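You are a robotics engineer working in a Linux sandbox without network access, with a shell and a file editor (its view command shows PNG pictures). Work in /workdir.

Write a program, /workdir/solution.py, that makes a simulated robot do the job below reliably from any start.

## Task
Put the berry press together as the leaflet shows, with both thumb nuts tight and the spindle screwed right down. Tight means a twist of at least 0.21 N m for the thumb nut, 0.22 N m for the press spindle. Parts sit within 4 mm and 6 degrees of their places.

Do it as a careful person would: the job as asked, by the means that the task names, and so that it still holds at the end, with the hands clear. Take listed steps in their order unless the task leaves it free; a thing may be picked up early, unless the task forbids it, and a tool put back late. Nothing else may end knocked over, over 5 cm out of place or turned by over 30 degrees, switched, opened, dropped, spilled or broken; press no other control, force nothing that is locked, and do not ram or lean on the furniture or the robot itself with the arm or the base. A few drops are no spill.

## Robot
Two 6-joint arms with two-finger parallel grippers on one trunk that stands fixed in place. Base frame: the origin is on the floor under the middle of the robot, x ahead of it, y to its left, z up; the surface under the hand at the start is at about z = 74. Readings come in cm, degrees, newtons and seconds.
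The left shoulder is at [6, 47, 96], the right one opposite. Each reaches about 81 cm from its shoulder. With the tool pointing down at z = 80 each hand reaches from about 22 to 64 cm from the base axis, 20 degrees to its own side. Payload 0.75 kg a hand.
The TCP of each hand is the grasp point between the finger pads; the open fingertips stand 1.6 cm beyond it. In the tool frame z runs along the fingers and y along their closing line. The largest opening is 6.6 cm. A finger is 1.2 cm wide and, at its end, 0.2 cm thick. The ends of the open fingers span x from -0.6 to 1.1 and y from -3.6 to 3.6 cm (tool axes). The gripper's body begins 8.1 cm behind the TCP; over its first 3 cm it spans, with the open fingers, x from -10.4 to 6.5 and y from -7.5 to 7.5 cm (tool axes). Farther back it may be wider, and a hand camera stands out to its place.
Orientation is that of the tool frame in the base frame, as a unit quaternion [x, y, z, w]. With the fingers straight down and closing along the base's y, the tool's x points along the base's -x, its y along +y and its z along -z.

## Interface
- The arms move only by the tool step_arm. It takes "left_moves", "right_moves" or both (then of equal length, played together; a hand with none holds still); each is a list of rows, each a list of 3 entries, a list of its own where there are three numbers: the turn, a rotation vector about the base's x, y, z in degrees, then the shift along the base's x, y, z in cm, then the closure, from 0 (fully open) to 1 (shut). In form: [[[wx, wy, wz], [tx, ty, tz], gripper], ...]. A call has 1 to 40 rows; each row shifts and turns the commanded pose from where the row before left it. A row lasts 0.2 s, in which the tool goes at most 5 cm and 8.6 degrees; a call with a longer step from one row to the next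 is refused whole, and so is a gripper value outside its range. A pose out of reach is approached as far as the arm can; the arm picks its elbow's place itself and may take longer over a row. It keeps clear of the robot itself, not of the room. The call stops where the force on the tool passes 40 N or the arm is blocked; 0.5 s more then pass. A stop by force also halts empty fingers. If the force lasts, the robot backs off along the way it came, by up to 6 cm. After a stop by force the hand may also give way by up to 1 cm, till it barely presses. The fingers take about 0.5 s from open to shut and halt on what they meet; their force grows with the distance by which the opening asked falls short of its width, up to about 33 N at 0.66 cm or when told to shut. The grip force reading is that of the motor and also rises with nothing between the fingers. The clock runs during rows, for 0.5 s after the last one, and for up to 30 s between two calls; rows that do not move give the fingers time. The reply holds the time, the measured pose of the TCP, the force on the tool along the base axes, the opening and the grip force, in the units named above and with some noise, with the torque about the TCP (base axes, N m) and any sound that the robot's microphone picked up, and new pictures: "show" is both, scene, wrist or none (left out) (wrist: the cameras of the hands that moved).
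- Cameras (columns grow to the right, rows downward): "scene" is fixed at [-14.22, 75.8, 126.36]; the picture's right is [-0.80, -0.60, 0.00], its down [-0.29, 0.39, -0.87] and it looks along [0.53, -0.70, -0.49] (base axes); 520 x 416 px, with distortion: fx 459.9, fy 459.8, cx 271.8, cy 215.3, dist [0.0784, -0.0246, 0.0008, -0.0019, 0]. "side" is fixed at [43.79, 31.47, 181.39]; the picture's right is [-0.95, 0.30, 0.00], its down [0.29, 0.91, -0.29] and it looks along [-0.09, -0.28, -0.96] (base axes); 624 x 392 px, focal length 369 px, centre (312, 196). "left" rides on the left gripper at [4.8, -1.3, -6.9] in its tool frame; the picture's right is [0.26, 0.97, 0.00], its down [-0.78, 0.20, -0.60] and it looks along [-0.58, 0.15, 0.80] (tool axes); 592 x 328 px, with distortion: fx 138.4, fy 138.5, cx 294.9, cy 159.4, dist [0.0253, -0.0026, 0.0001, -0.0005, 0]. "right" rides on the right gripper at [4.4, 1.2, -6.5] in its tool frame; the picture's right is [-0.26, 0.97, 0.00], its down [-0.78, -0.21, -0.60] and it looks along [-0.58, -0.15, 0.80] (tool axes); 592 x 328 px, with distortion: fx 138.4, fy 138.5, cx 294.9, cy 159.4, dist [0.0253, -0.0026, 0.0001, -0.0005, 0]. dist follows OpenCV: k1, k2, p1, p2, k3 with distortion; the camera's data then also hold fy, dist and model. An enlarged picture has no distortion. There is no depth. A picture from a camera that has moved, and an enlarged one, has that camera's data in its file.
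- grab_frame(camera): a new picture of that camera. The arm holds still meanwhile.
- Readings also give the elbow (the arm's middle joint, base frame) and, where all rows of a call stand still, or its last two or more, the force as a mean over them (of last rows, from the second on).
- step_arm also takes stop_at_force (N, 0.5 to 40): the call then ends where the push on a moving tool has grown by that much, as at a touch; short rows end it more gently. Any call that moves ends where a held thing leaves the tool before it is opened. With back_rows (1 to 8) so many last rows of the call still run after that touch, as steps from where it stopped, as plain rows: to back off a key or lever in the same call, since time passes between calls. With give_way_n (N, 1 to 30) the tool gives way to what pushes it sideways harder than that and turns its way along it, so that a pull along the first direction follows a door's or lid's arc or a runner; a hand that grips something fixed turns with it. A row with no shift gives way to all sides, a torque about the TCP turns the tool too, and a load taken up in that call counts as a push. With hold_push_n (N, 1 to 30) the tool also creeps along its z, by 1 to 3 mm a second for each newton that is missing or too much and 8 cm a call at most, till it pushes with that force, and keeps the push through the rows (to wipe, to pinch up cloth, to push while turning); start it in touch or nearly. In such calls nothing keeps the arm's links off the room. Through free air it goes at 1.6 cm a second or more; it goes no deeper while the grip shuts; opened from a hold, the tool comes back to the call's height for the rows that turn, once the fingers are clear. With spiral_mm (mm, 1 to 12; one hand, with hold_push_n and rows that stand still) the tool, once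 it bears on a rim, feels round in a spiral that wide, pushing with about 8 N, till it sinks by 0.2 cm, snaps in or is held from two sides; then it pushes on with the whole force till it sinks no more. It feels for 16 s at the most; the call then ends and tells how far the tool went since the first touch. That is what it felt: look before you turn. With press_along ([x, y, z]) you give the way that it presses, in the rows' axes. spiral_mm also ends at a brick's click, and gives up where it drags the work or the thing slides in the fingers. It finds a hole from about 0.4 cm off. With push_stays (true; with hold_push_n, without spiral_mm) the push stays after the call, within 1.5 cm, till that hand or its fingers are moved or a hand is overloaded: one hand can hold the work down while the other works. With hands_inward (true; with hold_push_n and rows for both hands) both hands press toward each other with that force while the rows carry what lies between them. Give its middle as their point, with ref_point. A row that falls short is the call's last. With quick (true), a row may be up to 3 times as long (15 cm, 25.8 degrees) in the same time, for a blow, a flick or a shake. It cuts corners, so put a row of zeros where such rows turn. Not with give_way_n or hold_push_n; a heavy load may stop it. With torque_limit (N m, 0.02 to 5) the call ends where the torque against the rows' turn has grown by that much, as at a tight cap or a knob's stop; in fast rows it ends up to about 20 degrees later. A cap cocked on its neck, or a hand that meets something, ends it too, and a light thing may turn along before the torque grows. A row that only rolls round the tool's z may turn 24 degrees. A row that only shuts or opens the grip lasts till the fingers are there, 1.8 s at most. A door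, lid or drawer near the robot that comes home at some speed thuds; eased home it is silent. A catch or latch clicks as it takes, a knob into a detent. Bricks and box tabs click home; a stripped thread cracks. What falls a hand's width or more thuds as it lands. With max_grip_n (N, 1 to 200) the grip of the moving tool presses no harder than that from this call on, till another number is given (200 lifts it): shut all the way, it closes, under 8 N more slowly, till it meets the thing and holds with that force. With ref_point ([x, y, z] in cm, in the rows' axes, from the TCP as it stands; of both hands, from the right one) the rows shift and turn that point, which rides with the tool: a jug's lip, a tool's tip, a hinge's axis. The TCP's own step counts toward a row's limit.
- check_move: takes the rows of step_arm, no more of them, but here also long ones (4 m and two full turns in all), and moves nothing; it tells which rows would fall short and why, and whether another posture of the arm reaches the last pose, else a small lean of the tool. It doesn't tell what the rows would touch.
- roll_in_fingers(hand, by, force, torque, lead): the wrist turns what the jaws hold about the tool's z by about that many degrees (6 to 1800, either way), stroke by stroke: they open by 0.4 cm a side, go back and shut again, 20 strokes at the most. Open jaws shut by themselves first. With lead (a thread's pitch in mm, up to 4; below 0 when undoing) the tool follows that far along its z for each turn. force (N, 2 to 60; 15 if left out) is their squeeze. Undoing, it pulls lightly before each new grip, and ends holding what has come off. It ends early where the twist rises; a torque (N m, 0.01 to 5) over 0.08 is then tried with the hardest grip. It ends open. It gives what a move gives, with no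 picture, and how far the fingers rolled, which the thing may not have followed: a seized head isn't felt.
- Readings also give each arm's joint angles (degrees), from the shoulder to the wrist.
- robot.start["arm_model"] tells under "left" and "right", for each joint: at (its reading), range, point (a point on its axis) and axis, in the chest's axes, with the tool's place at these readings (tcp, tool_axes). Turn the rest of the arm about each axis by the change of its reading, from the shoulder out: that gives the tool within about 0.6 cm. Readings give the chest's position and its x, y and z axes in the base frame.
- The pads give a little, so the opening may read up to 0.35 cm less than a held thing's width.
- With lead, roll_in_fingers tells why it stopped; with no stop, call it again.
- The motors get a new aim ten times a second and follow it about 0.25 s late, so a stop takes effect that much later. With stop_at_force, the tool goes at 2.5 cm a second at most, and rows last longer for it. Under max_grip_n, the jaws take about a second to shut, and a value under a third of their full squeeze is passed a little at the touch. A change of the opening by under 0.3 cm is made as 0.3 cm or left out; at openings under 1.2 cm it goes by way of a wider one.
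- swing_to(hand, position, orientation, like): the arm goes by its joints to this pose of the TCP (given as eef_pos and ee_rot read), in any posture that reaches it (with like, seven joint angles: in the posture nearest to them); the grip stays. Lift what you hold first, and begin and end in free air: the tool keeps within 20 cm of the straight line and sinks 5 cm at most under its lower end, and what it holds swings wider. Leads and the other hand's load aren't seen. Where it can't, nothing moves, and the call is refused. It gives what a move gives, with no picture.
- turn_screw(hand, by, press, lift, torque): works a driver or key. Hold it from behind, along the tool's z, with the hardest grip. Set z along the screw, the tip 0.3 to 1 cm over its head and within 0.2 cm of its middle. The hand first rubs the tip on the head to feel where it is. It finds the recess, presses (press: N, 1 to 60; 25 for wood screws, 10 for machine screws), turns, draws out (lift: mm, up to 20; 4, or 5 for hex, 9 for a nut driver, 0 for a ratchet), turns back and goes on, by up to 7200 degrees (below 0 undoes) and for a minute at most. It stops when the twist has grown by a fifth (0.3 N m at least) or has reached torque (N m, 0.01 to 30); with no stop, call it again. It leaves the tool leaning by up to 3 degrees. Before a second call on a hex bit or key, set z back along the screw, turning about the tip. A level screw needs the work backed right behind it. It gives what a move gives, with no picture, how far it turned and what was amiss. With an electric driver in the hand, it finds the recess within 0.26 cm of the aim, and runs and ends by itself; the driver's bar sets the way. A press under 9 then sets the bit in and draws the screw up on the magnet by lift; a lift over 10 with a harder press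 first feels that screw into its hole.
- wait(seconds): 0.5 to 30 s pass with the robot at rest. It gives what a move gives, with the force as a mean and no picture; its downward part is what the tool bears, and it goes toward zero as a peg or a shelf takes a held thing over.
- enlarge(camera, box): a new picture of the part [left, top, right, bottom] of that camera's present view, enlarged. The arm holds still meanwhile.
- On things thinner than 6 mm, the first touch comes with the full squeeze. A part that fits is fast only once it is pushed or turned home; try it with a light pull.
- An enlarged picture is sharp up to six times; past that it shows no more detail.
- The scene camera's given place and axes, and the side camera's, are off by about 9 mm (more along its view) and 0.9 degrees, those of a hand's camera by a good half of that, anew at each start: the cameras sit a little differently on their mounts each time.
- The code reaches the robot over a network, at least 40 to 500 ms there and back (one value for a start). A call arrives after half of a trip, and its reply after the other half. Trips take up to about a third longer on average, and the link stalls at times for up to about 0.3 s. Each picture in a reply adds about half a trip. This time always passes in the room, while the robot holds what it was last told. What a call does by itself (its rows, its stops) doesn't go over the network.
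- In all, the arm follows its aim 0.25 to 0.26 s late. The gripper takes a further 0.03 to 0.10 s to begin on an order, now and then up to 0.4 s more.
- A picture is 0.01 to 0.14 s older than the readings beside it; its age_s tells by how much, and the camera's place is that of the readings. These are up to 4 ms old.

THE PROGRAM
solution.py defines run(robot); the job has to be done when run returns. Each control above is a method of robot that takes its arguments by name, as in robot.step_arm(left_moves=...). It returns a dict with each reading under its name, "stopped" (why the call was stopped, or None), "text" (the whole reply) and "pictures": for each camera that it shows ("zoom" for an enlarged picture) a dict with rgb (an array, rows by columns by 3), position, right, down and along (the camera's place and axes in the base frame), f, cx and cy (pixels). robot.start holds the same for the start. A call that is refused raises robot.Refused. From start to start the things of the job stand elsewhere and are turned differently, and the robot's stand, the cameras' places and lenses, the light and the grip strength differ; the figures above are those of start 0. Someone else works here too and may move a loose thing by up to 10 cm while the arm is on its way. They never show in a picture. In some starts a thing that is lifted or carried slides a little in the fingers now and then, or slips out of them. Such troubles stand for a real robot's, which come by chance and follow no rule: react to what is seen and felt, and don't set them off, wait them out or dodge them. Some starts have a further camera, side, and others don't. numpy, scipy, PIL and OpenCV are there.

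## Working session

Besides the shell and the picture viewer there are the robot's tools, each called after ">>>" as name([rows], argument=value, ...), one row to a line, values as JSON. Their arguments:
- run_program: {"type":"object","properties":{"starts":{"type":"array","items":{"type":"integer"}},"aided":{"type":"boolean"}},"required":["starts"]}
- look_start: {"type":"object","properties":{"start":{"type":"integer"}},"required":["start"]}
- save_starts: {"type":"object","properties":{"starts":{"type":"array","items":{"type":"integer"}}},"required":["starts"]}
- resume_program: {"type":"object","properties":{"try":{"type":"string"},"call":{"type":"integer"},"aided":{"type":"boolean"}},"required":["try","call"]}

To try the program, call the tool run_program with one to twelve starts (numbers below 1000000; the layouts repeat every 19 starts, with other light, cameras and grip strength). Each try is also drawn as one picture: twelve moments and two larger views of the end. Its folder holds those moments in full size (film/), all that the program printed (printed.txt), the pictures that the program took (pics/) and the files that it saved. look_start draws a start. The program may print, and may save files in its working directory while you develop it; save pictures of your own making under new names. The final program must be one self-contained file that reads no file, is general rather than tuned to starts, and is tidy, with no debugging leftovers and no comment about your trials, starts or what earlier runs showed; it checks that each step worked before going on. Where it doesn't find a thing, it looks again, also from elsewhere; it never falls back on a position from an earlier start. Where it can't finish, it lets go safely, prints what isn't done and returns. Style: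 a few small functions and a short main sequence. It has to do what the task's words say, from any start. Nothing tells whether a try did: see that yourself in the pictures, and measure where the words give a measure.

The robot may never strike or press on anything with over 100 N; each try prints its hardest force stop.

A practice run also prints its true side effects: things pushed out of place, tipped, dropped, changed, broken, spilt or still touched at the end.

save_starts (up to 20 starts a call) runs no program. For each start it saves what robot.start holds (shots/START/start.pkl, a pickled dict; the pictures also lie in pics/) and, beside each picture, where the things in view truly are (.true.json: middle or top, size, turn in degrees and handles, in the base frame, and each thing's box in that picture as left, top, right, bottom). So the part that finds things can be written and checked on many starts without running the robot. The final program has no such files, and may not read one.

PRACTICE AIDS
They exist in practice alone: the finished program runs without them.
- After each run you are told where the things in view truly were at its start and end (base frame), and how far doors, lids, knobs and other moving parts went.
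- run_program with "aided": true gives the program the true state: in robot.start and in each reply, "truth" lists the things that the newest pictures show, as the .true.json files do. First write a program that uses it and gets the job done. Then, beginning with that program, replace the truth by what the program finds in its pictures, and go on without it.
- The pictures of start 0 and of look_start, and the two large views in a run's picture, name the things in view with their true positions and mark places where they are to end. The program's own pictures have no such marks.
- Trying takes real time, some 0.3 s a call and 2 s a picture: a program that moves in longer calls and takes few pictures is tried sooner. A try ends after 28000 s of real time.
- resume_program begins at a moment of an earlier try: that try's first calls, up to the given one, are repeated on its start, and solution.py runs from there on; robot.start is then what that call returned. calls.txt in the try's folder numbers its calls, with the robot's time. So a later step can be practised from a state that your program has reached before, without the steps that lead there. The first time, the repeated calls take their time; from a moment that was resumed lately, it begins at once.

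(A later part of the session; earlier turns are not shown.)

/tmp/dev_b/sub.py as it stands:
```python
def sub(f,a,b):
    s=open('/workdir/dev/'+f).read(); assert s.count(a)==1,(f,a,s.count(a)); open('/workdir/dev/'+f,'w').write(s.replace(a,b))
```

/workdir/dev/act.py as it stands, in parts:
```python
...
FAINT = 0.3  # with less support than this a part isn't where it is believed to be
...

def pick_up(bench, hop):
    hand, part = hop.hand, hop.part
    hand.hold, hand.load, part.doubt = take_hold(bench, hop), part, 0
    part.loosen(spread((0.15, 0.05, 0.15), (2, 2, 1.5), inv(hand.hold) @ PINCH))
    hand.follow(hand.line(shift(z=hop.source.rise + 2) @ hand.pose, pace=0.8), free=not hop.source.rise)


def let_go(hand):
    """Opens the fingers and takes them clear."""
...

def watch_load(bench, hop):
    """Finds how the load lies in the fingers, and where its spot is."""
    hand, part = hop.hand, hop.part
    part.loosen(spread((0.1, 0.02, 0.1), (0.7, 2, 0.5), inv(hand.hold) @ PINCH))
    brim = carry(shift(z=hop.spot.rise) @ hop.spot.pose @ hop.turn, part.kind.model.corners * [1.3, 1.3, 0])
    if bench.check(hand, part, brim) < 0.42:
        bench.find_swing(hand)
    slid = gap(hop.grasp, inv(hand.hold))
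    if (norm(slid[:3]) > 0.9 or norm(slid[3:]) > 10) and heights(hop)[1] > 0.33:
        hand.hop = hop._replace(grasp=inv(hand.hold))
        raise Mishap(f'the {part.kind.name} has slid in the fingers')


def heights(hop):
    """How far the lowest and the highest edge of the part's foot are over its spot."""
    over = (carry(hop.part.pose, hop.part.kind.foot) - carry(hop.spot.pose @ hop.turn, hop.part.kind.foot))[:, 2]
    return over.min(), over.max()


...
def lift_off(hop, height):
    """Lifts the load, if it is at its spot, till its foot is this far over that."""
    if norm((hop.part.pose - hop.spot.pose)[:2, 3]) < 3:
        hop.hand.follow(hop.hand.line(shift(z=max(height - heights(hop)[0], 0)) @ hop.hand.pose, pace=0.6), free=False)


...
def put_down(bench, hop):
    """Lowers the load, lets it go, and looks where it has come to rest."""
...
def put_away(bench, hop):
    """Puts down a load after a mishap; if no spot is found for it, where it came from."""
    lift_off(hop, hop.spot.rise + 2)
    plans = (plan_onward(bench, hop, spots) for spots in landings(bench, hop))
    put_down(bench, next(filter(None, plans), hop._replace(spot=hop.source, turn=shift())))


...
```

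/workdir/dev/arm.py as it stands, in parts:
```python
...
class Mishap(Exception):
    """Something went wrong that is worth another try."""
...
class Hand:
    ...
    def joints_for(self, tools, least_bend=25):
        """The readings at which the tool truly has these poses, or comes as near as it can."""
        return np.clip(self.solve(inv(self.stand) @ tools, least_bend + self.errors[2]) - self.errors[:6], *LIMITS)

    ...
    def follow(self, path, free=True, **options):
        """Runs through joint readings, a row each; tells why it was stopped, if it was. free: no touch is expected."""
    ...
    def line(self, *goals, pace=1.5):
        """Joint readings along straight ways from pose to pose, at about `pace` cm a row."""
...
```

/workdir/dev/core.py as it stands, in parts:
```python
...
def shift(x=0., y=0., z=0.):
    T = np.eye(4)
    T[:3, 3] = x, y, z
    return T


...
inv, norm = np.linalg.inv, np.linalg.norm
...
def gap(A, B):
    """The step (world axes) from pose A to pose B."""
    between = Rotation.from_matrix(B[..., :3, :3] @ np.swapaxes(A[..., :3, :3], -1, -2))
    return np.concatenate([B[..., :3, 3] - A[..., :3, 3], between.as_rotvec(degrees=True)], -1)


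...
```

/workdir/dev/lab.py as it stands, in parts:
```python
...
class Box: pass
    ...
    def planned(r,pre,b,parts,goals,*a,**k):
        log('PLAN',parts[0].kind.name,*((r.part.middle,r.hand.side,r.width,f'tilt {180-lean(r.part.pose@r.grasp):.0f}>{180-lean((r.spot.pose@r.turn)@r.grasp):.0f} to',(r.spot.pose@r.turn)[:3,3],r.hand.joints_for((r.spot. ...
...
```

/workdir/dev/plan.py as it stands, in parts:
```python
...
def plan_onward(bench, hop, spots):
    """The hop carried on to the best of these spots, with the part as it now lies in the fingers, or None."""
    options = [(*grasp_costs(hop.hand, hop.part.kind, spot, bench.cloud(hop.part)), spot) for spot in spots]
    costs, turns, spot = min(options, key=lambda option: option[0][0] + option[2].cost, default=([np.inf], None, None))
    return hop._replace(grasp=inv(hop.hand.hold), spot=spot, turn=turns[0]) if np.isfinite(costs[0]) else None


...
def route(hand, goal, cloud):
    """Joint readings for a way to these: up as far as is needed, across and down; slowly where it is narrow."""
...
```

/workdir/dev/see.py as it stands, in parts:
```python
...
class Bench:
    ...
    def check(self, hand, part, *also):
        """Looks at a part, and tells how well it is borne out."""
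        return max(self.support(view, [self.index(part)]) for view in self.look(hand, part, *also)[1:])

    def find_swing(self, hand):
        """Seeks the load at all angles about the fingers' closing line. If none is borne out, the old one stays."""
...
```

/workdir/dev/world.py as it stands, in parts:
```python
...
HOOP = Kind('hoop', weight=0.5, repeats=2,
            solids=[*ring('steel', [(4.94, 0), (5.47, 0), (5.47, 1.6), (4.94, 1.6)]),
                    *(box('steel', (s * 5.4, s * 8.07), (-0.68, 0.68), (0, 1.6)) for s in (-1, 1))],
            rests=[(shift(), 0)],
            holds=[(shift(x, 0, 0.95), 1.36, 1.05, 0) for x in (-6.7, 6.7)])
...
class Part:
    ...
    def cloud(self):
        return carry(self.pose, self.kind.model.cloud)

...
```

```bash
cd /workdir; for s in 1004 20 26; do echo == $s; grep -A200 WEAK runs/049_start$s/log.txt | grep -v "follow\|  open" | cut -c1-230 | head -24; done
```

```text
== 1004
[52 100s] WEAK 1.41 true-est [-4.89 -0.12 -6.58] tilt 68 yaw -90.0
[54 104s] FIRM 1.38 true-est [-5.   -0.21 -6.56] tilt 69 yaw -91.0
[55 108s] STOPPED stopped in row 15 (right hand): the force on the tool passed its limit at 41 N (the readings are from after the stop); the commanded pose is now the measured one
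[56 110s] MISHAP stopped in row 15 (right hand): the force on the tool passed its limit at 41 N (the readings are from after the stop); the commanded pose is now the measured one
[57 112s] ONWARD 26 [  2. -20.   0.] lean 0 tilt 0
[58 116s] STOPPED stopped in row 14 (right hand): the force on the tool passed its limit at 49 N (the readings are from after the stop); the commanded pose is now the measured one
[59 118s] MISHAP stopped in row 14 (right hand): the force on the tool passed its limit at 49 N (the readings are from after the stop); the commanded pose is now the measured one
[60 119s]    send [ -1.77 -22.06  15.13] F [ 4.5  1.6 -4.7] 1.38
[60 119s] ONWARD 26 [  2. -20.   0.] lean 0 tilt 0
[61 122s] STOPPED stopped in row 6 (right hand): the force on the tool passed its limit at 42 N (the readings are from after the stop); the commanded pose is now the measured one
[62 123s] MISHAP stopped in row 6 (right hand): the force on the tool passed its limit at 42 N (the readings are from after the stop); the commanded pose is now the measured one
[62 123s] ONWARD 26 [  2. -20.   0.] lean 0 tilt 0
[63 126s] STOPPED stopped in row 6 (right hand): the force on the tool passed its limit at 46 N (the readings are from after the stop); the commanded pose is now the measured one
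[64 127s] MISHAP stopped in row 6 (right hand): the force on the tool passed its limit at 46 N (the readings are from after the stop); the commanded pose is now the measured one
[64 127s] ONWARD 26 [  2. -20.   0.] lean 0 tilt 0
[65 130s] STOPPED stopped in row 6 (right hand): the force on the tool passed its limit at 46 N (the readings are from after the stop); the commanded pose is now the measured one
[66 132s] MISHAP stopped in row 6 (right hand): the force on the tool passed its limit at 46 N (the readings are from after the stop); the commanded pose is now the measured one
[66 132s] ONWARD 26 [  2. -20.   0.] lean 0 tilt 0
[67 134s] STOPPED stopped in row 6 (right hand): the force on the tool passed its limit at 44 N (the readings are from after the stop); the commanded pose is now the measured one
[68 136s] MISHAP stopped in row 6 (right hand): the force on the tool passed its limit at 44 N (the readings are from after the stop); the commanded pose is now the measured one
[68 136s] ONWARD 26 [  2. -20.   0.] lean 0 tilt 0
[69 139s] STOPPED stopped in row 6 (right hand): the force on the tool passed its limit at 43 N (the readings are from after the stop); the commanded pose is now the measured one
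[70 140s] MISHAP stopped in row 6 (right hand): the force on the tool passed its limit at 43 N (the readings are from after the stop); the commanded pose is now the measured one
[70 140s] ONWARD 26 [  2. -20.   0.] lean 0 tilt 0
== 20
[128 235s] WEAK 1.41 true-est [ 2.8  -0.03 -5.36] tilt 49 yaw -90.0
[130 239s] FIRM 1.33 true-est [ 2.73 -0.1  -5.35] tilt 49 yaw -90.0
[135 252s] pin hoop q0.16 [0. 0. 0. 0. 0. 0.]
[135 252s] look r b0.59 q0.19 hand [ 0.26 -0.03  0.3   0.75 -0.19 -0.46] hoop [ 0.15 -0.04  0.27  0.41  1.32 -0.56] at [-4.98  1.08 14.73] lean 0.5 true-est [-2.42 -1.68 -4.73] tilt 46 yaw 79.0 base [-7.02  3.33  0.93]
[137 252s] SWING [0. 0. 0. 0. 0. 0.] lean 1 true-est [-2.39 -1.7  -4.67] tilt 46 yaw 79.0
[141 267s]    send [-14.44   3.73  13.84] F [ 4.4 -4.4  2.6] 2.04
[142 267s] pin right q0.31 [ 0.02  0.06  0.05 -0.02 -0.1   0.05]
[144 267s] pin base q0.67 [-0.61  1.81 -0.   -0.01 -0.01 -4.85]
[144 267s] pin hoop q0.14 [0. 0. 0. 0. 0. 0.]
[144 267s] look r b0.31 q0.20 hand [-0.13 -0.03  0.   -0.01  0.13  0.25] hoop [-0.12 -0.1   0.03  0.7   1.64 -0.42] at [-7.33  3.96 12.84] lean 1.9 true-est [-1.97 -2.86 -4.54] tilt 45 yaw 82.0 base [-7.63  5.16 -3.95]
[146 267s] SWING [0. 0. 0. 0. 0. 0.] lean 2 true-est [-1.88 -2.85 -4.43] tilt 44 yaw 82.0
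[147 282s] STOPPED stopped in row 6 (right hand): the force on the tool passed its limit at 40 N (the readings are from after the stop); the commanded pose is now the measured one
[148 283s] MISHAP stopped in row 6 (right hand): the force on the tool passed its limit at 40 N (the readings are from after the stop); the commanded pose is now the measured one
[149 285s]    send [-13.6    4.01  13.9 ] F [ 4.6 16.4  0.6] 1.7
[149 285s] ONWARD 28 NONE
[149 285s] ONWARD 27 NONE
[149 285s] ONWARD 27 NONE
[149 285s] ONWARD 27 NONE
[149 285s] ONWARD 27 NONE
[154 303s] pin hoop q0.73 [  0.06  -0.09  -2.49   1.05 -12.96   0.94]
[154 303s] look r b0.70 q0.80 hand [-0.44 -0.03 -0.29 -0.34  0.56  0.22] hoop [ -0.38  -0.15  -2.67   0.97 -12.31   1.2 ] at [ -4.66 -21.06   2.52] lean 12.1 true-est [-0.04  0.06 -0.02] tilt 12 yaw -88.0 base [-7.63  5.17 -3.94]
[154 303s] MISHAP the hoop has slid in the fingers
[155 308s] ONWARD 28 [ -6. -20.   0.] lean 0 tilt 31
[159 312s] look r b0.75 q0.87 hand [ 0.02 -0.04  0.04  0.21 -0.23  0.18] hoop [ 0.01 -0.04  0.04  0.21 -0.05  0.16] at [ -6.05 -19.98   4.45] lean 0.6 true-est [-0.05 -0.02 -0.05] tilt 0 yaw -121.0 base [-7.64  5.18 -3.91]
== 26
[80 134s] WEAK 1.39 true-est [ 4.33 -0.05 -6.37] tilt 61 yaw -90.0
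[82 137s] FIRM 1.36 true-est [ 4.2  -0.1  -6.46] tilt 61 yaw -90.0
[86 142s] pin hoop q0.84 [-1.    1.61 -4.04 28.92 16.   -1.03]
[86 142s] look r b0.73 q0.86 hand [ 0.04 -0.08  0.06 -0.08 -0.33 -0.04] hoop [-0.95  1.54 -3.99 28.88 15.52 -1.17] at [ -7.25 -17.05   5.07] lean 32.2 true-est [ 0.05  0.05 -0.07] tilt 32 yaw 28.0 base [-1.9   1.88  0.25]
[86 142s] MISHAP the hoop has slid in the fingers
[87 146s] ONWARD 21 [ -6. -18.   0.] lean 0 tilt 33
[91 154s] look r b0.69 q0.92 hand [ 0.03 -0.04 -0.02  0.4   0.07 -0.1 ] hoop [-0.02 -0.08 -0.11 -0.37 -0.85  0.78] at [ -6.3  -18.21   4.75] lean 1.6 true-est [ 0.    0.01 -0.05] tilt 2 yaw -148.0 base [-1.9   1.88  0.27]
[95 158s] look r b0.73 q0.71 hand [ 0.02  0.04  0.01 -0.22  0.04  0.19] hoop [-0.01  0.02 -0.02 -0.19  0.01  0.21] at [ -5.85 -18.03   1.77] lean 0.4 true-est [-0.05  0.03 -0.07] tilt 1 yaw -150.0 base [-1.9   1.88  0.27]
[101 163s] look r b0.79 q0.73 hand [0.03 0.01 0.05 0.   0.04 0.12] hoop [ 0.03 -0.    0.03 -0.36 -0.03  0.06] at [ -5.75 -17.94   0.82] lean 0.2 true-est [ 0.05  0.04 -0.02] tilt 0 yaw -150.0 base [-1.98  1.85  0.64]
[106 168s] look r b0.64 q0.74 hand [ 0.08  0.02  0.07 -0.13 -0.04  0.08] hoop [ 0.24  0.05  0.03  0.08  0.16 -0.29] at [ -5.75 -17.95   0.83] lean 0.2 true-est [ 0.05  0.05 -0.03] tilt 0 yaw -150.0 base [-1.97  1.86  0.54]
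[106 168s] PLAN hoop [ -5.75 -17.95   0.83] left 1.36 tilt 15>15 to [-1.96  1.86  8.41] [-58.  41.  78.  18.  55. -64.]
[106 168s] DONE once  mishaps 1 cpu 44 rss 373
[106 168s] CHECKPOINT
```

```bash
cd /workdir; for f in runs/03[479]*/log.txt; do grep -B7 "held thing left" $f | grep -E "open 0.00|follow|held thing" | cut -c1-60,120-190 | tail -4 | sed "s|^|$(basename $(dirname $f)) |"; done | head -60; for f in runs/03[479]*/log.txt; do grep -B6 "MISHAP.*slid" $f | grep -E "open 0.00|follow|slid|look" | cut -c1-135 | sed "s|^|$(basename $(dirname $f)) |"; done | grep -B3 slid | head -70
```

```text
034_start23 [837 1893s]   follow 1 miss [ 0.09  0.08  0.08  0.3  -0.05  29]
034_start23 [838 1895s]   follow 4 miss [ 0.05 -0.05  0.07  0.   -0.28  ]
034_start23 [839 1897s]   open 0.00 -> 2.6 F29.2 [-0.02  0.09 -0.01  0.0
034_start23 [841 1912s] STOPPED stopped in row 14 (right hand): the heldd one
037_start47 [1163 1858s]   follow 1 miss [-0.09  0.05 -0.2  -0.26  0.13   0.12]
037_start47 [1164 1860s]   follow 4 miss [-0.    0.04 -0.   -0.12  0.15 6]
037_start47 [1165 1861s]   open 0.00 -> 2.6 F33.0 [ 0.02 -0.09 -0.13 -0.
037_start47 [1166 1865s] STOPPED stopped in row 10 (right hand): the heled one
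037_start54 [1158 1818s]   follow 5 miss [ 0.1  -0.11  0.04 -0.02  0.18 6]
037_start54 [1159 1819s]   open 0.00 -> 2.1 F28.6 [-0.01  0.15  0.01  0.
037_start54 [1160 1821s]   follow 3 miss [ 0.01  0.26 -0.06  0.22  0.12  -0.66] foot [-17.9   10.47   2.99]
037_start54 [1161 1823s] STOPPED stopped in row 6 (right hand): the heldd one
037_start56 [1291 1822s]   follow 1 miss [-0.18  0.1   0.1  -0.04 -0.27   0.22]
037_start56 [1292 1824s]   follow 4 miss [-0.13  0.1  -0.14 -0.04  0.31 1]
037_start56 [1293 1825s]   open 0.00 -> 2.69 F26.9 [ 0.06  0.03  0.02  0
037_start56 [1294 1831s] STOPPED stopped in row 22 (right hand): the heled one
039_start87 [720 1223s]   follow 4 miss [ 0.08  0.01  0.15  0.04 -0.15  ]
039_start87 [721 1224s]   open 0.00 -> 2.59 F33.0 [-0.02  0.08  0.03  0.
039_start87 [722 1226s]   follow 3 miss [-0.05  0.19 -0.11  0.    0.   --0.59] foot [-13.17 -32.86   1.91]
039_start87 [723 1228s] STOPPED stopped in row 5 (right hand): the held  one
039_start91 [673 994s]   follow 1 miss [ 0.01 -0.14  0.1  -0.16 -0.43  00.38]
039_start91 [674 995s]   open 0.00 -> 3.19 F32.5 [ 0.04  0.01  0.   -0.0
039_start91 [675 996s]   follow 3 miss [ 0.03 -0.04 -0.37 -0.09  0.07  00.26] foot [-16.21  30.18   1.7 ]
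039_start91 [676 999s] STOPPED stopped in row 5 (left hand): the held thne
034_start23 [575 1264s]   follow 3 miss [-0.08  0.1   0.89 -0.33 -0.   -0.26] F [ -0.5   0.3 -11. ] M [-0.23 -0.09  0.07] lead [-0.74 -0.56] foot [
034_start23 [576 1269s]   follow 14 miss [ 0.03  0.39 -0.22  0.71  0.36  0.59] F [-10.3  14.6  -8.4] M [-0.2  -0.21  0.03] lead [ 0.87 -0.32] foot 
034_start23 [579 1269s] look l b0.64 q0.91 hand [ 0.18 -0.18  0.04 -0.1   0.15 -0.02] beam [ 0.18 -0.21 -0.03  0.14  0.06 -0.08] at [-2.91  3.12 21
034_start23 [579 1269s] MISHAP the beam has slid in the fingers
--
034_start24 [801 1590s]   follow 2 miss [ 0.02 -0.    0.41  0.06 -0.15  0.12] F [-3.1 -5.   9.5] M [-0.37  0.29 -0.07] lead [2.37 0.89] foot [-1.7 
034_start24 [802 1592s]   follow 2 miss [ 0.05  0.05  0.77  0.28 -0.32  0.18] F [-4.1 -8.  10.7] M [-0.36  0.23 -0.07] lead [2.76 0.88] foot [-1.67
034_start24 [805 1592s] look r b0.68 q0.85 hand [ 0.11  0.18 -0.03  0.19 -0.12  0.14] nut [ 0.05  0.1   0.03 -1.34  0.24  0.13] at [-1.62 10.67 17.
034_start24 [805 1592s] MISHAP the nut has slid in the fingers
--
034_start25 [204 445s]   follow 5 miss [ 0.17 -0.21  0.07 -0.48 -0.33 -0.07] F [ 3.6 -2.5 -6.2] M [-0.19 -0.2   0.02] lead [-1.58 -0.59] foot [-7.3
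034_start25 [205 450s]   follow 19 miss [-0.12 -0.17 -0.   -0.05  0.57 -0.34] F [ 0.5 -1.2  3.4] M [0.21 0.24 0.04] lead [0.81 0.5 ] foot [-22.18  
034_start25 [208 450s] look l b0.72 q0.73 hand [ 0.29 -0.1  -0.25 -0.02 -0.4  -0.14] stave [ 0.34  0.83 -0.27 -0.51 -0.44  0.06] at [-21.83   4.7  
034_start25 [208 450s] MISHAP the stave has slid in the fingers
--
034_start25 [332 715s]   follow 5 miss [ 0.12 -0.12  0.1   0.08 -0.42  0.01] F [ 1.6 -0.9 -5.8] M [-0.17 -0.21  0.03] lead [-1.31 -0.59] foot [-7.3
034_start25 [333 720s]   follow 18 miss [-0.08 -0.07 -0.06 -0.06  0.35 -0.16] F [ 0.7 -0.8  3.5] M [0.28 0.08 0.01] lead [0.82 0.5 ] foot [-22.12  
034_start25 [336 720s] look l b0.67 q0.71 hand [ 0.24 -0.08 -0.3   0.04 -0.52 -0.13] stave [ 0.35  1.33 -0.06  4.15 -0.69 -0.62] at [-21.79   4.96 
034_start25 [336 720s] MISHAP the stave has slid in the fingers
--
034_start25 [513 1093s]   follow 5 miss [ 0.3  -0.14  0.23 -0.14 -0.68 -0.16] F [ 1.5 -0.8 -6.2] M [-0.09 -0.25  0.03] lead [-1.26 -0.58] foot [-7.
034_start25 [514 1098s]   follow 17 miss [ 0.05 -0.08 -0.05 -0.31  0.85  0.04] F [ 0.6 -1.4  3. ] M [0.27 0.05 0.01] lead [0.7  0.46] foot [-22.04 
034_start25 [517 1098s] look l b0.72 q0.68 hand [ 0.15 -0.04 -0.29 -0.03 -0.04 -0.08] stave [ 0.14  1.12 -0.29  2.17  0.31 -0.02] at [-21.82   4.87
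034_start25 [517 1098s] MISHAP the stave has slid in the fingers
--
034_start25 [578 1230s]   follow 5 miss [ 0.13 -0.1   0.17 -0.13 -0.67  0.17] F [ 2.4 -1.1 -6. ] M [-0.12 -0.25 -0.05] lead [-1.46 -0.63] foot [-0.
034_start25 [579 1235s]   follow 18 miss [-0.04 -0.15  0.22 -0.39  0.56 -0.36] F [ 0.8 -0.9  3.5] M [ 0.31  0.09 -0.03] lead [0.78 0.5 ] foot [-22.
034_start25 [582 1235s] look l b0.76 q0.75 hand [ 0.12  0.06 -0.23 -0.02 -0.04 -0.24] stave [ 0.19  1.15 -0.27  0.87 -0.36 -1.29] at [-21.9    4.92
034_start25 [582 1235s] MISHAP the stave has slid in the fingers
--
037_start47 [716 1021s]   follow 3 miss [ 0.26 -0.03  0.08  0.11 -0.39 -1.06] F [  0.1   1.  -12. ] M [-0.08 -0.34 -0.16] lead [-1.21 -0.69] foot [
037_start47 [717 1026s]   follow 20 miss [-0.   -0.14 -0.39  0.04  1.23  0.1 ] F [ 0.1 -1.   0.2] M [ 0.17  0.04 -0.06] lead [1.13 0.64] foot [-14.
037_start47 [720 1026s] look l b0.54 q0.93 hand [-0.   -0.04  0.09 -0.17 -0.13  0.02] beam [  0.01  -0.34  -0.05 -11.35  -0.22  -0.4 ] at [-14.03  
037_start47 [720 1026s] MISHAP the beam has slid in the fingers
--
037_start55 [625 980s]   follow 3 miss [ 0.14 -0.12  0.46 -0.66 -0.44 -0.11] F [ 4.6 -6.1  9.8] M [0.38 0.18 0.01] lead [1.55 1.36] foot [-13.59  -
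037_start55 [626 982s]   follow 5 miss [ 0.26 -0.31  1.99 -2.15 -1.38  0.04] F [ 5.6 -7.6 17.8] M [ 0.3   0.21 -0.03] lead [3.15 2.43] foot [-13.35
037_start55 [629 982s] look l b0.81 q0.78 hand [ 0.06  0.02 -0.06 -0.02 -0.15  0.05] post [-0.23  0.46 -0.02  3.8   2.49  0.03] at [-13.48  -3.81  
037_start55 [629 982s] MISHAP the post has slid in the fingers
--
037_start56 [543 755s]   follow 20 miss [ 0.05 -0.5   1.52 -1.93 -0.97  0.18] F [-7.3  7.8  6.4] M [-0.02  0.14 -0.01] lead [2.35 0.71] foot [-0.96
037_start56 [544 757s]   follow 5 miss [ 0.05 -0.73  1.78 -2.56 -1.28  0.09] F [ 5.9 -7.9 14.5] M [ 0.26  0.16 -0.07] lead [2.56 2.08] foot [-0.92 
037_start56 [547 757s] look l b0.71 q0.87 hand [-0.01  0.12 -0.08 -0.12 -0.02 -0.15] post [-0.2   1.2   0.54 10.09  1.47  0.  ] at [-1.1   6.87 20.
037_start56 [547 757s] MISHAP the post has slid in the fingers
--
039_start77 [817 1282s]   follow 3 miss [ 0.05 -0.11  0.39  0.31 -0.33 -0.12] F [-3.6 -6.5  8.4] M [-0.35  0.06 -0.04] lead [2.25 0.75] foot [-6.86
039_start77 [818 1284s]   follow 2 miss [ 0.11  0.01  0.73  0.68 -0.38  0.05] F [ -8.8 -18.4   8.2] M [-0.37  0.05 -0.02] lead [2.7  0.17] foot [-6
039_start77 [821 1284s] look r b0.74 q0.81 hand [ 0.    0.08 -0.01  0.17 -0.01  0.05] nut [-0.06 -0.04  0.05 -3.14  1.89  0.05] at [-6.84 11.72 17.
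039_start77 [821 1284s] MISHAP the nut has slid in the fingers
```

```bash
cd /workdir/dev; python - <<'E'
from sub import sub
sub('act.py','''def watch_load(bench, hop):
    """Finds how the load lies in the fingers, and where its spot is."""
''','''def see_load(bench, hop):
    """Finds how the load lies in the fingers, and where its spot is. If it isn't seen there, it is lifted and sought."""
''')
sub('act.py','''    if bench.check(hand, part, brim) < 0.42:
        bench.find_swing(hand)
    slid = gap(hop.grasp, inv(hand.hold))
    if (norm(slid[:3]) > 0.9 or norm(slid[3:]) > 10) and heights(hop)[1] > 0.33:
        hand.hop = hop._replace(grasp=inv(hand.hold))
        raise Mishap(f'the {part.kind.name} has slid in the fingers')
''','''    if bench.check(hand, part, brim) < FAINT + 0.05:
        hand.follow(hand.line(shift(z=np.clip(22 - hand.pose[2, 3], 0, 5)) @ hand.pose, pace=0.8), free=False)
        bench.find_swing(hand)


def watch_load(bench, hop):
    """Makes sure that the load still lies in the fingers about as planned."""
    see_load(bench, hop)
    slid = gap(hop.grasp, inv(hop.hand.hold))
    if (norm(slid[:3]) > 0.9 or norm(slid[3:]) > 10) and abs(heights(hop)[1]) > 0.33:
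        raise Mishap(f'the {hop.part.kind.name} has slid in the fingers')
''')
sub('act.py','''    lift_off(hop, hop.spot.rise + 2)
    plans =''','''    lift_off(hop, hop.spot.rise + 2)
    see_load(bench, hop)
    hop = hop._replace(grasp=inv(hop.hand.hold))
    plans =''')
sub('act.py','''    pick_up(bench, hop)
    put_down(bench, hop)
''','''    pick_up(bench, hop)
    if hop.part.kind is HOOP:  # held by one lug it may swing down, so it is watched where it would hang free
        for pose in (hop.source.pose, hop.spot.pose @ hop.turn):
            aloft = hop.hand.joints_for(shift(z=17) @ pose @ hop.grasp, 40)
            hop.hand.follow(route(hop.hand, aloft, bench.cloud(hop.part)))
            watch_load(bench, hop)
    put_down(bench, hop)
''')
sub('plan.py','''    return hop._replace(grasp=inv(hop.hand.hold), spot=spot, turn=turns[0]) if''','''    return hop._replace(spot=spot, turn=turns[0]) if''')
E
grep -n "heights(hop)" act.py; cd ..; ./build.sh core.py world.py arm.py plan.py see.py act.py main.py lab.py job.py e51.py && python solution.py && echo ok
```

```text
142:    if (norm(slid[:3]) > 0.9 or norm(slid[3:]) > 10) and abs(heights(hop)[1]) > 0.33:
146:def heights(hop):
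173:        hop.hand.follow(hop.hand.line(shift(z=max(height - heights(hop)[0], 0)) @ hop.hand.pose, pace=0.6), free=False)
189:        if heights(hop)[0] > rise:
195:        if 0.3 < heights(hop)[1] < rise - 0.6:
200:        low, high = heights(hop)
ok
```

```bash
cd /workdir/dev; python - <<'E'
from sub import sub
sub('act.py','abs(heights(hop)[1]) > 0.33','heights(hop)[1] > 0.33')
E
cd ..; ./build.sh core.py world.py arm.py plan.py see.py act.py main.py lab.py job.py e51.py && python solution.py && echo ok
```

```text
ok
```

>>> run_program(starts=[1004,20,33], aided=true)

```text
start 1004: the program ran to its end; ended at 238 s after 124 calls; force stops 0; side effects: none; picture: runs/050_start1004/film.png
truly, at the start (base frame, cm): oak stave middle [37.5, 4.0, 79.3], turned -90.0 degrees; oak stave middle [37.5, 9.5, 79.3], turned -90.0 degrees; oak stave middle [37.5, 15.0, 79.3], turned -90.0 degrees; oak stave middle [37.5, 20.5, 79.3], turned -90.0 degrees; oak stave middle [44.5, 4.0, 79.3], turned -90.0 degrees; oak stave middle [44.5, 9.5, 79.3], turned -90.0 degrees; oak stave middle [44.5, 15.0, 79.3], turned -90.0 degrees; oak stave middle [44.5, 20.5, 79.3], turned -90.0 degrees; basket hoop middle [40.5, -33.5, 76.0], turned -90.0 degrees; press ram middle [41.0, -46.0, 79.9], turned -90.0 degrees; press beam middle [31.7, 10.3, 76.2], turned -90.0 degrees; hollow post middle [52.5, 7.0, 80.7], turned -90.0 degrees; hollow post middle [52.5, 15.0, 80.7], turned -90.0 degrees; thumb nut middle [28.0, -31.7, 76.0], turned -74.0 degrees; thumb nut middle [29.2, -41.5, 76.0], turned 101.0 degrees; press spindle middle [58.2, -43.4, 75.4], turned 153.0 degrees
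truly, at the end (base frame, cm): oak stave middle [37.5, 4.0, 79.3], turned -90.0 degrees; oak stave middle [37.5, 9.5, 79.3], turned -90.0 degrees; oak stave middle [37.5, 15.0, 79.3], turned -90.0 degrees; oak stave middle [37.5, 20.5, 79.3], turned -90.0 degrees; oak stave middle [44.5, 4.0, 79.3], turned -90.0 degrees; oak stave middle [44.5, 9.5, 79.3], turned -90.0 degrees; oak stave middle [44.5, 15.0, 79.3], turned -90.0 degrees; oak stave middle [44.5, 20.5, 79.3], turned -90.0 degrees; basket hoop middle [28.6, -18.1, 76.0], turned -159.0 degrees; press ram middle [41.0, -46.0, 79.9], turned -90.0 degrees; press beam middle [31.7, 10.3, 76.2], turned -90.0 degrees; hollow post middle [52.5, 7.0, 80.7], turned -90.0 degrees; hollow post middle [52.5, 15.0, 80.7], turned -90.0 degrees; thumb nut middle [28.0, -31.7, 76.0], turned -74.0 degrees; thumb nut middle [29.2, -41.5, 76.0], turned 101.0 degrees; press spindle middle [58.2, -43.4, 75.4], turned 153.0 degrees
left: until
Trying again: the hoop has slid in the fingers
Trying again: the hoop has slid in the fingers
Trying again: the hoop has slid in the fingers
Trying again: the hoop has slid in the fingers
Trying again: the hoop has slid in the fingers
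again True [array([-16.45,  -5.1 ,   0.83])]

start 20: the program ran to its end; ended at 279 s after 153 calls; force stops 0; side effects: none; picture: runs/050_start20/film.png
truly, at the start (base frame, cm): oak stave middle [37.5, 19.0, 79.3], turned -90.0 degrees; oak stave middle [37.5, 24.5, 79.3], turned -90.0 degrees; oak stave middle [37.5, 30.0, 79.3], turned -90.0 degrees; oak stave middle [37.5, 35.5, 79.3], turned -90.0 degrees; oak stave middle [44.5, 19.0, 79.3], turned -90.0 degrees; oak stave middle [44.5, 24.5, 79.3], turned -90.0 degrees; oak stave middle [44.5, 30.0, 79.3], turned -90.0 degrees; oak stave middle [44.5, 35.5, 79.3], turned -90.0 degrees; basket hoop middle [40.5, -18.5, 76.0], turned -90.0 degrees; press ram middle [37.2, -30.8, 79.9], turned 46.0 degrees; press beam middle [30.2, 4.3, 76.2], turned -93.0 degrees; hollow post middle [52.5, 22.0, 80.7], turned -90.0 degrees; hollow post middle [52.5, 30.0, 80.7], turned -90.0 degrees; thumb nut middle [25.0, -12.4, 75.3], turned 88.0 degrees; thumb nut middle [24.6, -30.8, 75.0], turned -88.0 degrees; press spindle middle [46.2, -29.6, 76.3], turned 161.0 degrees
truly, at the end (base frame, cm): oak stave middle [37.5, 19.0, 79.3], turned -90.0 degrees; oak stave middle [37.5, 24.5, 79.3], turned -90.0 degrees; oak stave middle [37.5, 30.0, 79.3], turned -90.0 degrees; oak stave middle [37.5, 35.5, 79.3], turned -90.0 degrees; oak stave middle [44.5, 19.0, 79.3], turned -90.0 degrees; oak stave middle [44.5, 24.5, 79.3], turned -90.0 degrees; oak stave middle [44.5, 30.0, 79.3], turned -90.0 degrees; oak stave middle [44.5, 35.5, 79.3], turned -90.0 degrees; basket hoop middle [37.2, -14.0, 76.0], turned -120.0 degrees; press ram middle [37.2, -30.8, 79.9], turned 46.0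 degrees; press beam middle [29.2, 21.9, 76.2], turned -90.0 degrees; hollow post middle [52.5, 22.0, 80.7], turned -90.0 degrees; hollow post middle [52.5, 30.0, 80.7], turned -90.0 degrees; thumb nut middle [24.9, -12.4, 75.3], turned 88.0 degrees; thumb nut middle [24.6, -30.8, 75.0], turned -88.0 degrees; press spindle middle [46.1, -29.5, 76.3], turned 161.0 degrees
left: until
Trying again: the hoop has slid in the fingers
again True [array([ -7.79, -16.05,   0.83])]

start 33: the program ran to its end; ended at 333 s after 237 calls; force stops 1, the hardest at 40 N; side effects: none; picture: runs/050_start33/film.png
truly, at the start (base frame, cm): oak stave middle [47.5, 19.0, 79.3], turned -90.0 degrees; oak stave middle [47.5, 24.5, 79.3], turned -90.0 degrees; oak stave middle [47.5, 30.0, 79.3], turned -90.0 degrees; oak stave middle [47.5, 35.5, 79.3], turned -90.0 degrees; oak stave middle [54.5, 19.0, 79.3], turned -90.0 degrees; oak stave middle [54.5, 24.5, 79.3], turned -90.0 degrees; oak stave middle [54.5, 30.0, 79.3], turned -90.0 degrees; oak stave middle [54.5, 35.5, 79.3], turned -90.0 degrees; basket hoop middle [50.5, -18.5, 76.0], turned -90.0 degrees; press ram middle [48.1, -33.8, 79.9], turned 150.0 degrees; press beam middle [36.7, 15.2, 76.2], turned -84.0 degrees; hollow post middle [62.5, 22.0, 80.7], turned -90.0 degrees; hollow post middle [62.5, 30.0, 80.7], turned -90.0 degrees; thumb nut middle [34.7, -19.8, 75.0], turned -93.0 degrees; thumb nut middle [36.6, -30.5, 76.0], turned -132.0 degrees; press spindle middle [65.7, -27.4, 76.6], turned 122.0 degrees
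truly, at the end (base frame, cm): oak stave middle [47.4, 19.0, 79.3], turned -90.0 degrees; oak stave middle [47.4, 24.5, 79.3], turned -90.0 degrees; oak stave middle [47.4, 30.0, 79.3], turned -90.0 degrees; oak stave middle [47.4, 35.5, 79.3], turned -90.0 degrees; oak stave middle [54.4, 19.0, 79.3], turned -90.0 degrees; oak stave middle [54.4, 24.5, 79.3], turned -90.0 degrees; oak stave middle [54.4, 30.0, 79.3], turned -90.0 degrees; oak stave middle [54.4, 35.5, 79.3], turned -90.0 degrees; basket hoop middle [40.8, -8.0, 77.1], turned -128.0 degrees; press ram middle [48.0, -33.8, 79.9], turned 150.0 degrees; press beam middle [49.3, 49.9, 75.0], turned 30.0 degrees; hollow post middle [62.4, 22.0, 80.7], turned -90.0 degrees; hollow post middle [62.4, 30.0, 80.7], turned -90.0 degrees; thumb nut middle [34.6, -19.8, 75.0], turned -92.0 degrees; thumb nut middle [36.5, -30.5, 76.0], turned -132.0 degrees; press spindle middle [65.7, -27.3, 76.5], turned 122.0 degrees
left: until
Trying again: the hoop has slid in the fingers
Trying again: stopped in row 8 (right hand): the force on the tool passed its limit at 40 N (the readings are from after the stop); the commanded pose is now the measured one
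Trying again: the hoop has slid in the fingers
again True [array([-14.23, -10.02,   1.85])]
```

```bash
cd /workdir; for s in 1004 20 33; do echo == $s; grep -A200 WEAK runs/050_start$s/log.txt | grep -v "follow\|  open" | cut -c1-230 | head -24; done
```

```text
== 1004
[49 96s] WEAK 1.41 true-est [-5.03 -0.13 -6.71] tilt 68 yaw -90.0
[51 100s] FIRM 1.38 true-est [-5.1  -0.19 -6.72] tilt 69 yaw -90.0
[55 103s] pin hoop q0.14 [0. 0. 0. 0. 0. 0.]
[55 103s] look r b0.61 q0.13 hand [-0.   -0.09 -0.01  0.03 -0.06  0.07] hoop [ 0.    0.15 -0.16 -0.67  2.88  1.56] at [ -4.84 -20.62  16.98] lean 4.0 true-est [-5.16 -0.28 -6.38] tilt 69 yaw -90.0 base [-0.   -0.01 -0.17]
[58 110s] SWING [ 5.75 -0.2   5.87 -0.23 64.9   1.86] lean 69 true-est [ 0.04 -0.02 -0.12] tilt 69 yaw -90.0
[58 110s] MISHAP the hoop has slid in the fingers
[61 110s] look r b0.62 q0.71 hand [ 0.11  0.05  0.15  0.07 -0.06  0.01] hoop [0.02 0.04 0.09 0.03 0.4  0.17] at [-10.01 -20.74  14.2 ] lean 69.0 true-est [ 0.01  0.04 -0.  ] tilt 69 yaw -90.0 base [-0.   -0.   -0.13]
[61 110s] ONWARD 26 NONE
[61 110s] ONWARD 54 [ -6.  -18.    2.4] lean 17 tilt 51
[65 123s] pin hoop q0.75 [-0.08  1.53 -1.95 20.06 -0.4  -1.05]
[65 123s] look r b0.48 q0.90 hand [ 0.03  0.08 -0.02  0.67  0.31  0.29] hoop [-0.05  1.65 -2.06 20.81 -0.1  -0.68] at [ -6.29 -16.22   5.67] lean 38.4 true-est [-0.01  0.02 -0.07] tilt 38 yaw 180.0 base [-0.   -0.01 -0.12]
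[65 123s] MISHAP the hoop has slid in the fingers
[69 128s] pin hoop q0.60 [ 0.02  0.83 -0.61  8.17  0.45  0.74]
[69 128s] look r b0.59 q0.63 hand [ 0.04 -0.06  0.04 -0.09  0.01 -0.01] hoop [ 0.05  0.76 -0.56  7.99  0.51  0.69] at [ -5.85 -15.5    6.52] lean 46.9 true-est [ 0.05 -0.   -0.02] tilt 47 yaw -180.0 base [-0.   -0.01 -0.12]
[69 128s] ONWARD 26 NONE
[69 128s] ONWARD 52 NONE
[69 128s] ONWARD 54 [-10.   -12.     2.91] lean 21 tilt 75
[74 146s] pin hoop q0.15 [0. 0. 0. 0. 0. 0.]
[74 146s] look r b0.44 q0.19 hand [-0.1  -0.23 -0.3  -0.62  0.55  0.55] hoop [-0.16 -0.31 -0.18  0.7   1.22  0.56] at [ -8.63 -13.65   8.85] lean 20.4 true-est [ 2.63 -1.65 -2.05] tilt 51 yaw 58.0 base [-0.01 -0.01 -0.07]
[77 153s] SWING [ 2.59  0.08 -2.87 -0.27 30.72  0.79] lean 56 true-est [-0.    0.03 -0.12] tilt 56 yaw 61.0
[77 153s] MISHAP the hoop has slid in the fingers
[80 153s] look r b0.53 q0.66 hand [ 0.06  0.05  0.1   0.05 -0.29 -0.03] hoop [ 0.1   0.05  0.09  0.09 -0.31 -0.01] at [ -5.1  -13.88  12.6 ] lean 56.0 true-est [ 0.   -0.02 -0.  ] tilt 56 yaw 61.0 base [-0.01 -0.   -0.06]
[80 153s] ONWARD 26 NONE
[80 153s] ONWARD 52 NONE
== 20
[122 229s] WEAK 1.41 true-est [ 2.72 -0.08 -5.37] tilt 50 yaw -90.0
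[124 233s] FIRM 1.33 true-est [ 2.61 -0.13 -5.35] tilt 49 yaw -90.0
[128 235s] pin hoop q0.14 [0. 0. 0. 0. 0. 0.]
[128 235s] look r b0.68 q0.19 hand [-0.01 -0.19 -0.04 -0.03 -0.14 -0.19] hoop [ 0.17  0.04 -0.19  1.25 -2.66 -1.92] at [ -5.56 -21.14  16.8 ] lean 2.0 true-est [ 2.46 -0.26 -5.2 ] tilt 50 yaw -90.0 base [-6.76  2.81  0.93]
[131 241s] SWING [ -4.2   -0.18   3.92   1.84 -47.7   -0.37] lean 49 true-est [-0.01  0.05 -0.09] tilt 49 yaw -90.0
[131 241s] MISHAP the hoop has slid in the fingers
[134 241s] look r b0.70 q0.68 hand [-0.01 -0.01  0.05  0.02  0.04 -0.13] hoop [ 0.01  0.01  0.02  0.04 -0.04 -0.12] at [ -3.27 -21.54  15.31] lean 48.9 true-est [-0.03  0.04 -0.01] tilt 49 yaw -90.0 base [-6.77  2.83  0.94]
[134 241s] ONWARD 28 NONE
[134 241s] ONWARD 55 [ -8.   -16.     1.71] lean 12 tilt 53
[138 253s] look r b0.69 q0.79 hand [ 0.04  0.1  -0.12  0.38 -0.42  0.35] hoop [ 0.03  0.08 -0.14  0.27 -0.24  0.41] at [ -8.37 -16.26   5.83] lean 12.2 true-est [-0.03  0.06 -0.03] tilt 12 yaw -119.0 base [-6.77  2.82  0.94]
[142 258s] look r b0.65 q0.83 hand [-0.03 -0.03 -0.05 -0.02 -0.03  0.18] hoop [-0.02 -0.05 -0.07 -0.08 -0.21  0.24] at [ -8.12 -15.94   3.34] lean 12.4 true-est [ 0.02  0.04 -0.04] tilt 12 yaw -120.0 base [-6.77  2.82  0.94]
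[143 263s]    send [ -1.56 -19.63   5.08] F [-3.8 -2.   1.1] 1.33
[147 264s] look r b0.65 q0.79 hand [-0.04  0.01 -0.04 -0.06 -0.03  0.17] hoop [-0.11 -0.01  0.12  0.63  1.23  0.38] at [ -8.06 -15.93   2.31] lean 10.5 true-est [-0.04  0.03 -0.01] tilt 11 yaw -120.0 base [-6.77  2.82  0.98]
[152 271s] pin hoop q0.80 [ 0.21 -0.05 -1.68  6.29 10.46 -0.12]
[152 271s] look r b0.70 q0.84 hand [ 0.01 -0.03  0.05 -0.07 -0.09  0.11] hoop [ 0.21 -0.05 -1.68  6.28 10.49 -0.14] at [ -7.79 -16.05   0.83] lean 0.0 true-est [-0.01  0.05 -0.03] tilt 0 yaw -120.0 base [-6.78  2.82  1.01]
[152 271s] PLAN hoop [ -7.79 -16.05   0.83] right 1.36 tilt 15>15 to [-6.78  2.83  8.39] [  71.   61.   42.  -21.   74. -111.]
[152 271s] DONE once  mishaps 1 cpu 58 rss 307
[152 271s] CHECKPOINT
== 33
[185 268s] WEAK 1.39 true-est [-4.95 -0.25 -6.36] tilt 69 yaw -89.0
[187 271s] FIRM 1.36 true-est [-5.03 -0.19 -6.23] tilt 69 yaw -89.0
[191 274s] pin hoop q0.34 [ -0.37  -0.73   1.76  -1.62 -12.65  -5.41]
[191 274s] look r b0.53 q0.55 hand [ 0.04 -0.05  0.14 -0.15 -0.43  0.09] hoop [ -0.27  -0.69   1.97  -0.87 -13.48  -4.58] at [ -5.28 -21.15  19.06] lean 12.8 true-est [-4.52  0.65 -8.26] tilt 69 yaw -90.0 base [-14.88   4.94   0.4
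[191 274s] MISHAP the hoop has slid in the fingers
[194 274s] pin hoop q0.33 [ 0.04  0.02 -0.02 -0.13  0.02  0.13]
[194 274s] look r b0.56 q0.52 hand [-0.03 -0.01  0.    0.01 -0.05  0.02] hoop [ 0.03 -0.02 -0.04 -0.17 -0.05  0.04] at [ -5.24 -21.17  19.02] lean 12.9 true-est [-4.56  0.57 -8.22] tilt 69 yaw -90.0 base [-14.87   4.95   0.44]
[194 274s] ONWARD 30 NONE
[194 274s] ONWARD 30 [ -4.   -18.     0.46] lean 3 tilt 14
[195 280s] STOPPED stopped in row 8 (right hand): the force on the tool passed its limit at 40 N (the readings are from after the stop); the commanded pose is now the measured one
[196 281s] MISHAP stopped in row 8 (right hand): the force on the tool passed its limit at 40 N (the readings are from after the stop); the commanded pose is now the measured one
[197 282s]    send [ -7.67 -14.89  16.09] F [ 0.7  0.1 -4. ] 1.71
[200 282s] pin hoop q0.22 [0. 0. 0. 0. 0. 0.]
[200 282s] look r b0.68 q0.15 hand [ 0.   -0.05 -0.03  0.01 -0.09  0.19] hoop [-0.1  -0.   -0.   -0.59  0.59  0.19] at [ -1.73 -17.4   15.64] lean 7.3 true-est [-5.77  1.6  -7.54] tilt 79 yaw -107.0 base [-14.87   4.95   0.42]
[203 287s] SWING [ 9.65  0.71  3.76 -5.78 89.52 -0.99] lean 83 true-est [-0.02  0.01 -0.05] tilt 83 yaw -107.0
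[203 287s] ONWARD 30 NONE
[203 287s] ONWARD 60 NONE
[203 287s] ONWARD 60 [-12.  -14.    4.9] lean 37 tilt 70
[207 294s] pin hoop q0.66 [-0.82  0.83 -0.87  7.64  8.77  0.73]
[207 294s] look r b0.35 q0.67 hand [ 0.08 -0.13 -0.05 -0.04  0.27 -0.2 ] hoop [-0.79  0.69 -0.94  7.49  9.04  0.63] at [-11.52 -13.9    9.56] lean 48.4 true-est [ 0.02  0.   -0.06] tilt 48 yaw -131.0 base [-14.87   4.9    0.41]
[207 294s] MISHAP the hoop has slid in the fingers
[208 298s]    send [-15.71 -11.11  16.11] F [ 0.2 -1.  -2.2] 1.36
[211 298s] look r b0.35 q0.68 hand [ 0.03 -0.03  0.14 -0.12 -0.03 -0.05] hoop [ 0.02 -0.04  0.14 -0.09 -0.02 -0.08] at [-11.51 -13.9    9.53] lean 48.4 true-est [ 0.01  0.   -0.03] tilt 48 yaw -131.0 base [-14.86   4.89   0.41]
[211 298s] ONWARD 30 NONE
```

```bash
cd /workdir; for s in 1004 33; do echo == $s; grep -A400 WEAK runs/050_start$s/log.txt | grep -v "follow\|pin hoop\|NONE" | sed -E 's/hand \[[^]]*\]//; s/ base \[.*//' | cut -c1-190 | tail -22; done; grep -A12 FIRM runs/050_start1004/log.txt | head -0; python - <<'E'
import cv2,numpy as np,glob
fs=sorted(glob.glob('/workdir/runs/050_start1004/ov/00[5-9]*.jpg')+glob.glob('/workdir/runs/050_start1004/ov/01*.jpg'))
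ims=[cv2.imread(f) for f in fs if 'i.jpg' not in f]; ims=[cv2.resize(i,(900,185)) for i in ims][:14]
while len(ims)%2: ims.append(0*ims[0])
cv2.imwrite('/tmp/m.png',np.vstack([np.hstack(ims[i:i+2]) for i in range(0,len(ims),2)]))
E
```

```text
== 1004
[85 171s] look r b0.55 q0.60  hoop [ 1.54  1.54 -2.58 23.36  8.5  19.46] at [  2.57 -15.24  17.59] lean 119.7 true-est [-0.07 -0.06  0.01] tilt 120 yaw 17.0
[85 171s] MISHAP the hoop has slid in the fingers
[88 171s] look r b0.57 q0.60  hoop [-0.02  0.   -0.06 -0.01  0.03  0.09] at [  2.55 -15.24  17.53] lean 119.7 true-est [-0.05  0.04 -0.03] tilt 120 yaw 17.0
[88 171s] ONWARD 55 [-12.   -10.     3.13] lean 30 tilt 73
[92 184s] look r b0.52 q0.69  hoop [ -2.09   1.56  -1.86  22.57  16.06 -11.89] at [-13.75  -8.52   6.73] lean 54.1 true-est [ 0.05  0.02 -0.03] tilt 54 yaw -142.0
[92 184s] MISHAP the hoop has slid in the fingers
[96 190s] look r b0.48 q0.67  hoop [-0.39  0.34 -0.26  4.39  3.5  -2.03] at [-14.36  -8.49   7.62] lean 59.3 true-est [-0.04 -0.01 -0.02] tilt 59 yaw -142.0
[96 190s] ONWARD 60 [-14.   -8.    6.6] lean 59 tilt 74
[100 197s] look r b0.45 q0.68  hoop [-0.    0.01 -0.01  0.72  0.56 -0.18] at [-13.73  -8.44  10.84] lean 60.0 true-est [ 0.03  0.04 -0.04] tilt 60 yaw -142.0
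[102 203s]    send [-13.92  -4.31  14.02] F [ 0.6  2.  -7.3] 1.34
[103 204s]    send [-13.91  -4.21  14.1 ] F [ 0.6  1.5 -7.3] 1.34
[106 204s] look r b0.46 q0.66  hoop [-0.16  0.16 -0.04  1.69  1.16 -0.65] at [-13.67  -8.41   7.86] lean 61.1 true-est [-0.03  0.01 -0.06] tilt 61 yaw -142.0
[111 211s] look r b0.47 q0.68  hoop [-0.01 -0.13  0.06 -1.08  0.    0.56] at [-13.6   -8.27   6.95] lean 58.3 true-est [-0.   -0.03 -0.05] tilt 58 yaw -141.0
[112 216s]   open 2.16 -> 2.18 F0.1 [-0.03  0.08 -0.03 -0.32 -0.12  0.42]
[116 218s] look r b0.46 q0.13  hoop [ 0.02  0.08 -0.12 -0.3   0.37  0.29] at [-13.45  -8.35   6.89] lean 59.4 true-est [-2.95  3.25 -6.09] tilt 0 yaw -159.0
[116 218s] FORGET hoop [-13.45  -8.35   6.89] true-est [-2.95  3.25 -6.09] tilt 0 yaw -159.0
[118 227s]   open 6.60 -> 6.59 F0.2 [ 0.03  0.01  0.01  0.23 -0.05  0.1 ]
[119 227s] look r b0.64 q0.00 
[123 227s] identify hoop q0.60 [-16.45  -5.1    0.83] lean 0 true-est [ 0.05 -0.   -0.03] tilt 0 yaw -159.0
[123 227s] PLAN hoop [-16.45  -5.1    0.83] right 1.36 tilt 0>0 to [-0.01 -0.    8.38] [46. 41. 76.  0. 62. 45.]
[123 227s] DONE once  mishaps 5 cpu 68 rss 433
[123 227s] CHECKPOINT
== 33
[196 281s] MISHAP stopped in row 8 (right hand): the force on the tool passed its limit at 40 N (the readings are from after the stop); the commanded pose is now the measured one
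[197 282s]    send [ -7.67 -14.89  16.09] F [ 0.7  0.1 -4. ] 1.71
[200 282s] look r b0.68 q0.15  hoop [-0.1  -0.   -0.   -0.59  0.59  0.19] at [ -1.73 -17.4   15.64] lean 7.3 true-est [-5.77  1.6  -7.54] tilt 79 yaw -107.0
[203 287s] SWING [ 9.65  0.71  3.76 -5.78 89.52 -0.99] lean 83 true-est [-0.02  0.01 -0.05] tilt 83 yaw -107.0
[203 287s] ONWARD 60 [-12.  -14.    4.9] lean 37 tilt 70
[207 294s] look r b0.35 q0.67  hoop [-0.79  0.69 -0.94  7.49  9.04  0.63] at [-11.52 -13.9    9.56] lean 48.4 true-est [ 0.02  0.   -0.06] tilt 48 yaw -131.0
[207 294s] MISHAP the hoop has slid in the fingers
[208 298s]    send [-15.71 -11.11  16.11] F [ 0.2 -1.  -2.2] 1.36
[211 298s] look r b0.35 q0.68  hoop [ 0.02 -0.04  0.14 -0.09 -0.02 -0.08] at [-11.51 -13.9    9.53] lean 48.4 true-est [ 0.01  0.   -0.03] tilt 48 yaw -131.0
[211 298s] ONWARD 60 [-12.   -12.     6.05] lean 48 tilt 70
[215 304s] look r b0.46 q0.69  hoop [ 0.01 -0.    0.09  0.02  0.06  0.05] at [-11.6  -12.42  10.34] lean 48.3 true-est [-0.    0.02 -0.04] tilt 48 yaw -131.0
[219 306s] look r b0.43 q0.70  hoop [-0.03  0.04  0.06  0.42  0.5   0.07] at [-11.69 -12.42   7.6 ] lean 48.8 true-est [-0.01  0.02 -0.  ] tilt 49 yaw -131.0
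[224 311s] look r b0.43 q0.67  hoop [ 0.02 -0.04  0.15 -0.52 -0.11 -0.11] at [-11.69 -12.3    6.56] lean 47.4 true-est [-0.01  0.   -0.06] tilt 47 yaw -130.0
[225 313s]   open 2.16 -> 2.15 F0.0 [-0.01  0.03 -0.08 -0.03 -0.23  0.08]
[229 315s] look r b0.51 q0.10  hoop [ 0.02 -0.09  0.1  -1.25 -1.09 -1.34] at [-11.59 -12.52   6.7 ] lean 46.8 true-est [-2.61  2.52 -4.8 ] tilt 11 yaw -128.0
[229 315s] FORGET hoop [-11.59 -12.52   6.7 ] true-est [-2.61  2.52 -4.8 ] tilt 11 yaw -128.0
[231 324s]   open 6.60 -> 6.58 F0.0 [ 0.12  0.08 -0.17  0.27 -0.24  0.01]
[232 324s] look r b0.61 q0.00 
[236 324s] identify hoop q0.58 [-14.23 -10.02   1.85] lean 11 true-est [0.03 0.02 0.05] tilt 11 yaw -128.0
[236 324s] PLAN hoop [-14.23 -10.02   1.85] left 1.36 tilt 18>23 to [-14.87   4.86   8.39] [-65.  40.  80.  28.  53. -77.]
[236 324s] DONE once  mishaps 3 cpu 82 rss 368
[236 324s] CHECKPOINT
```

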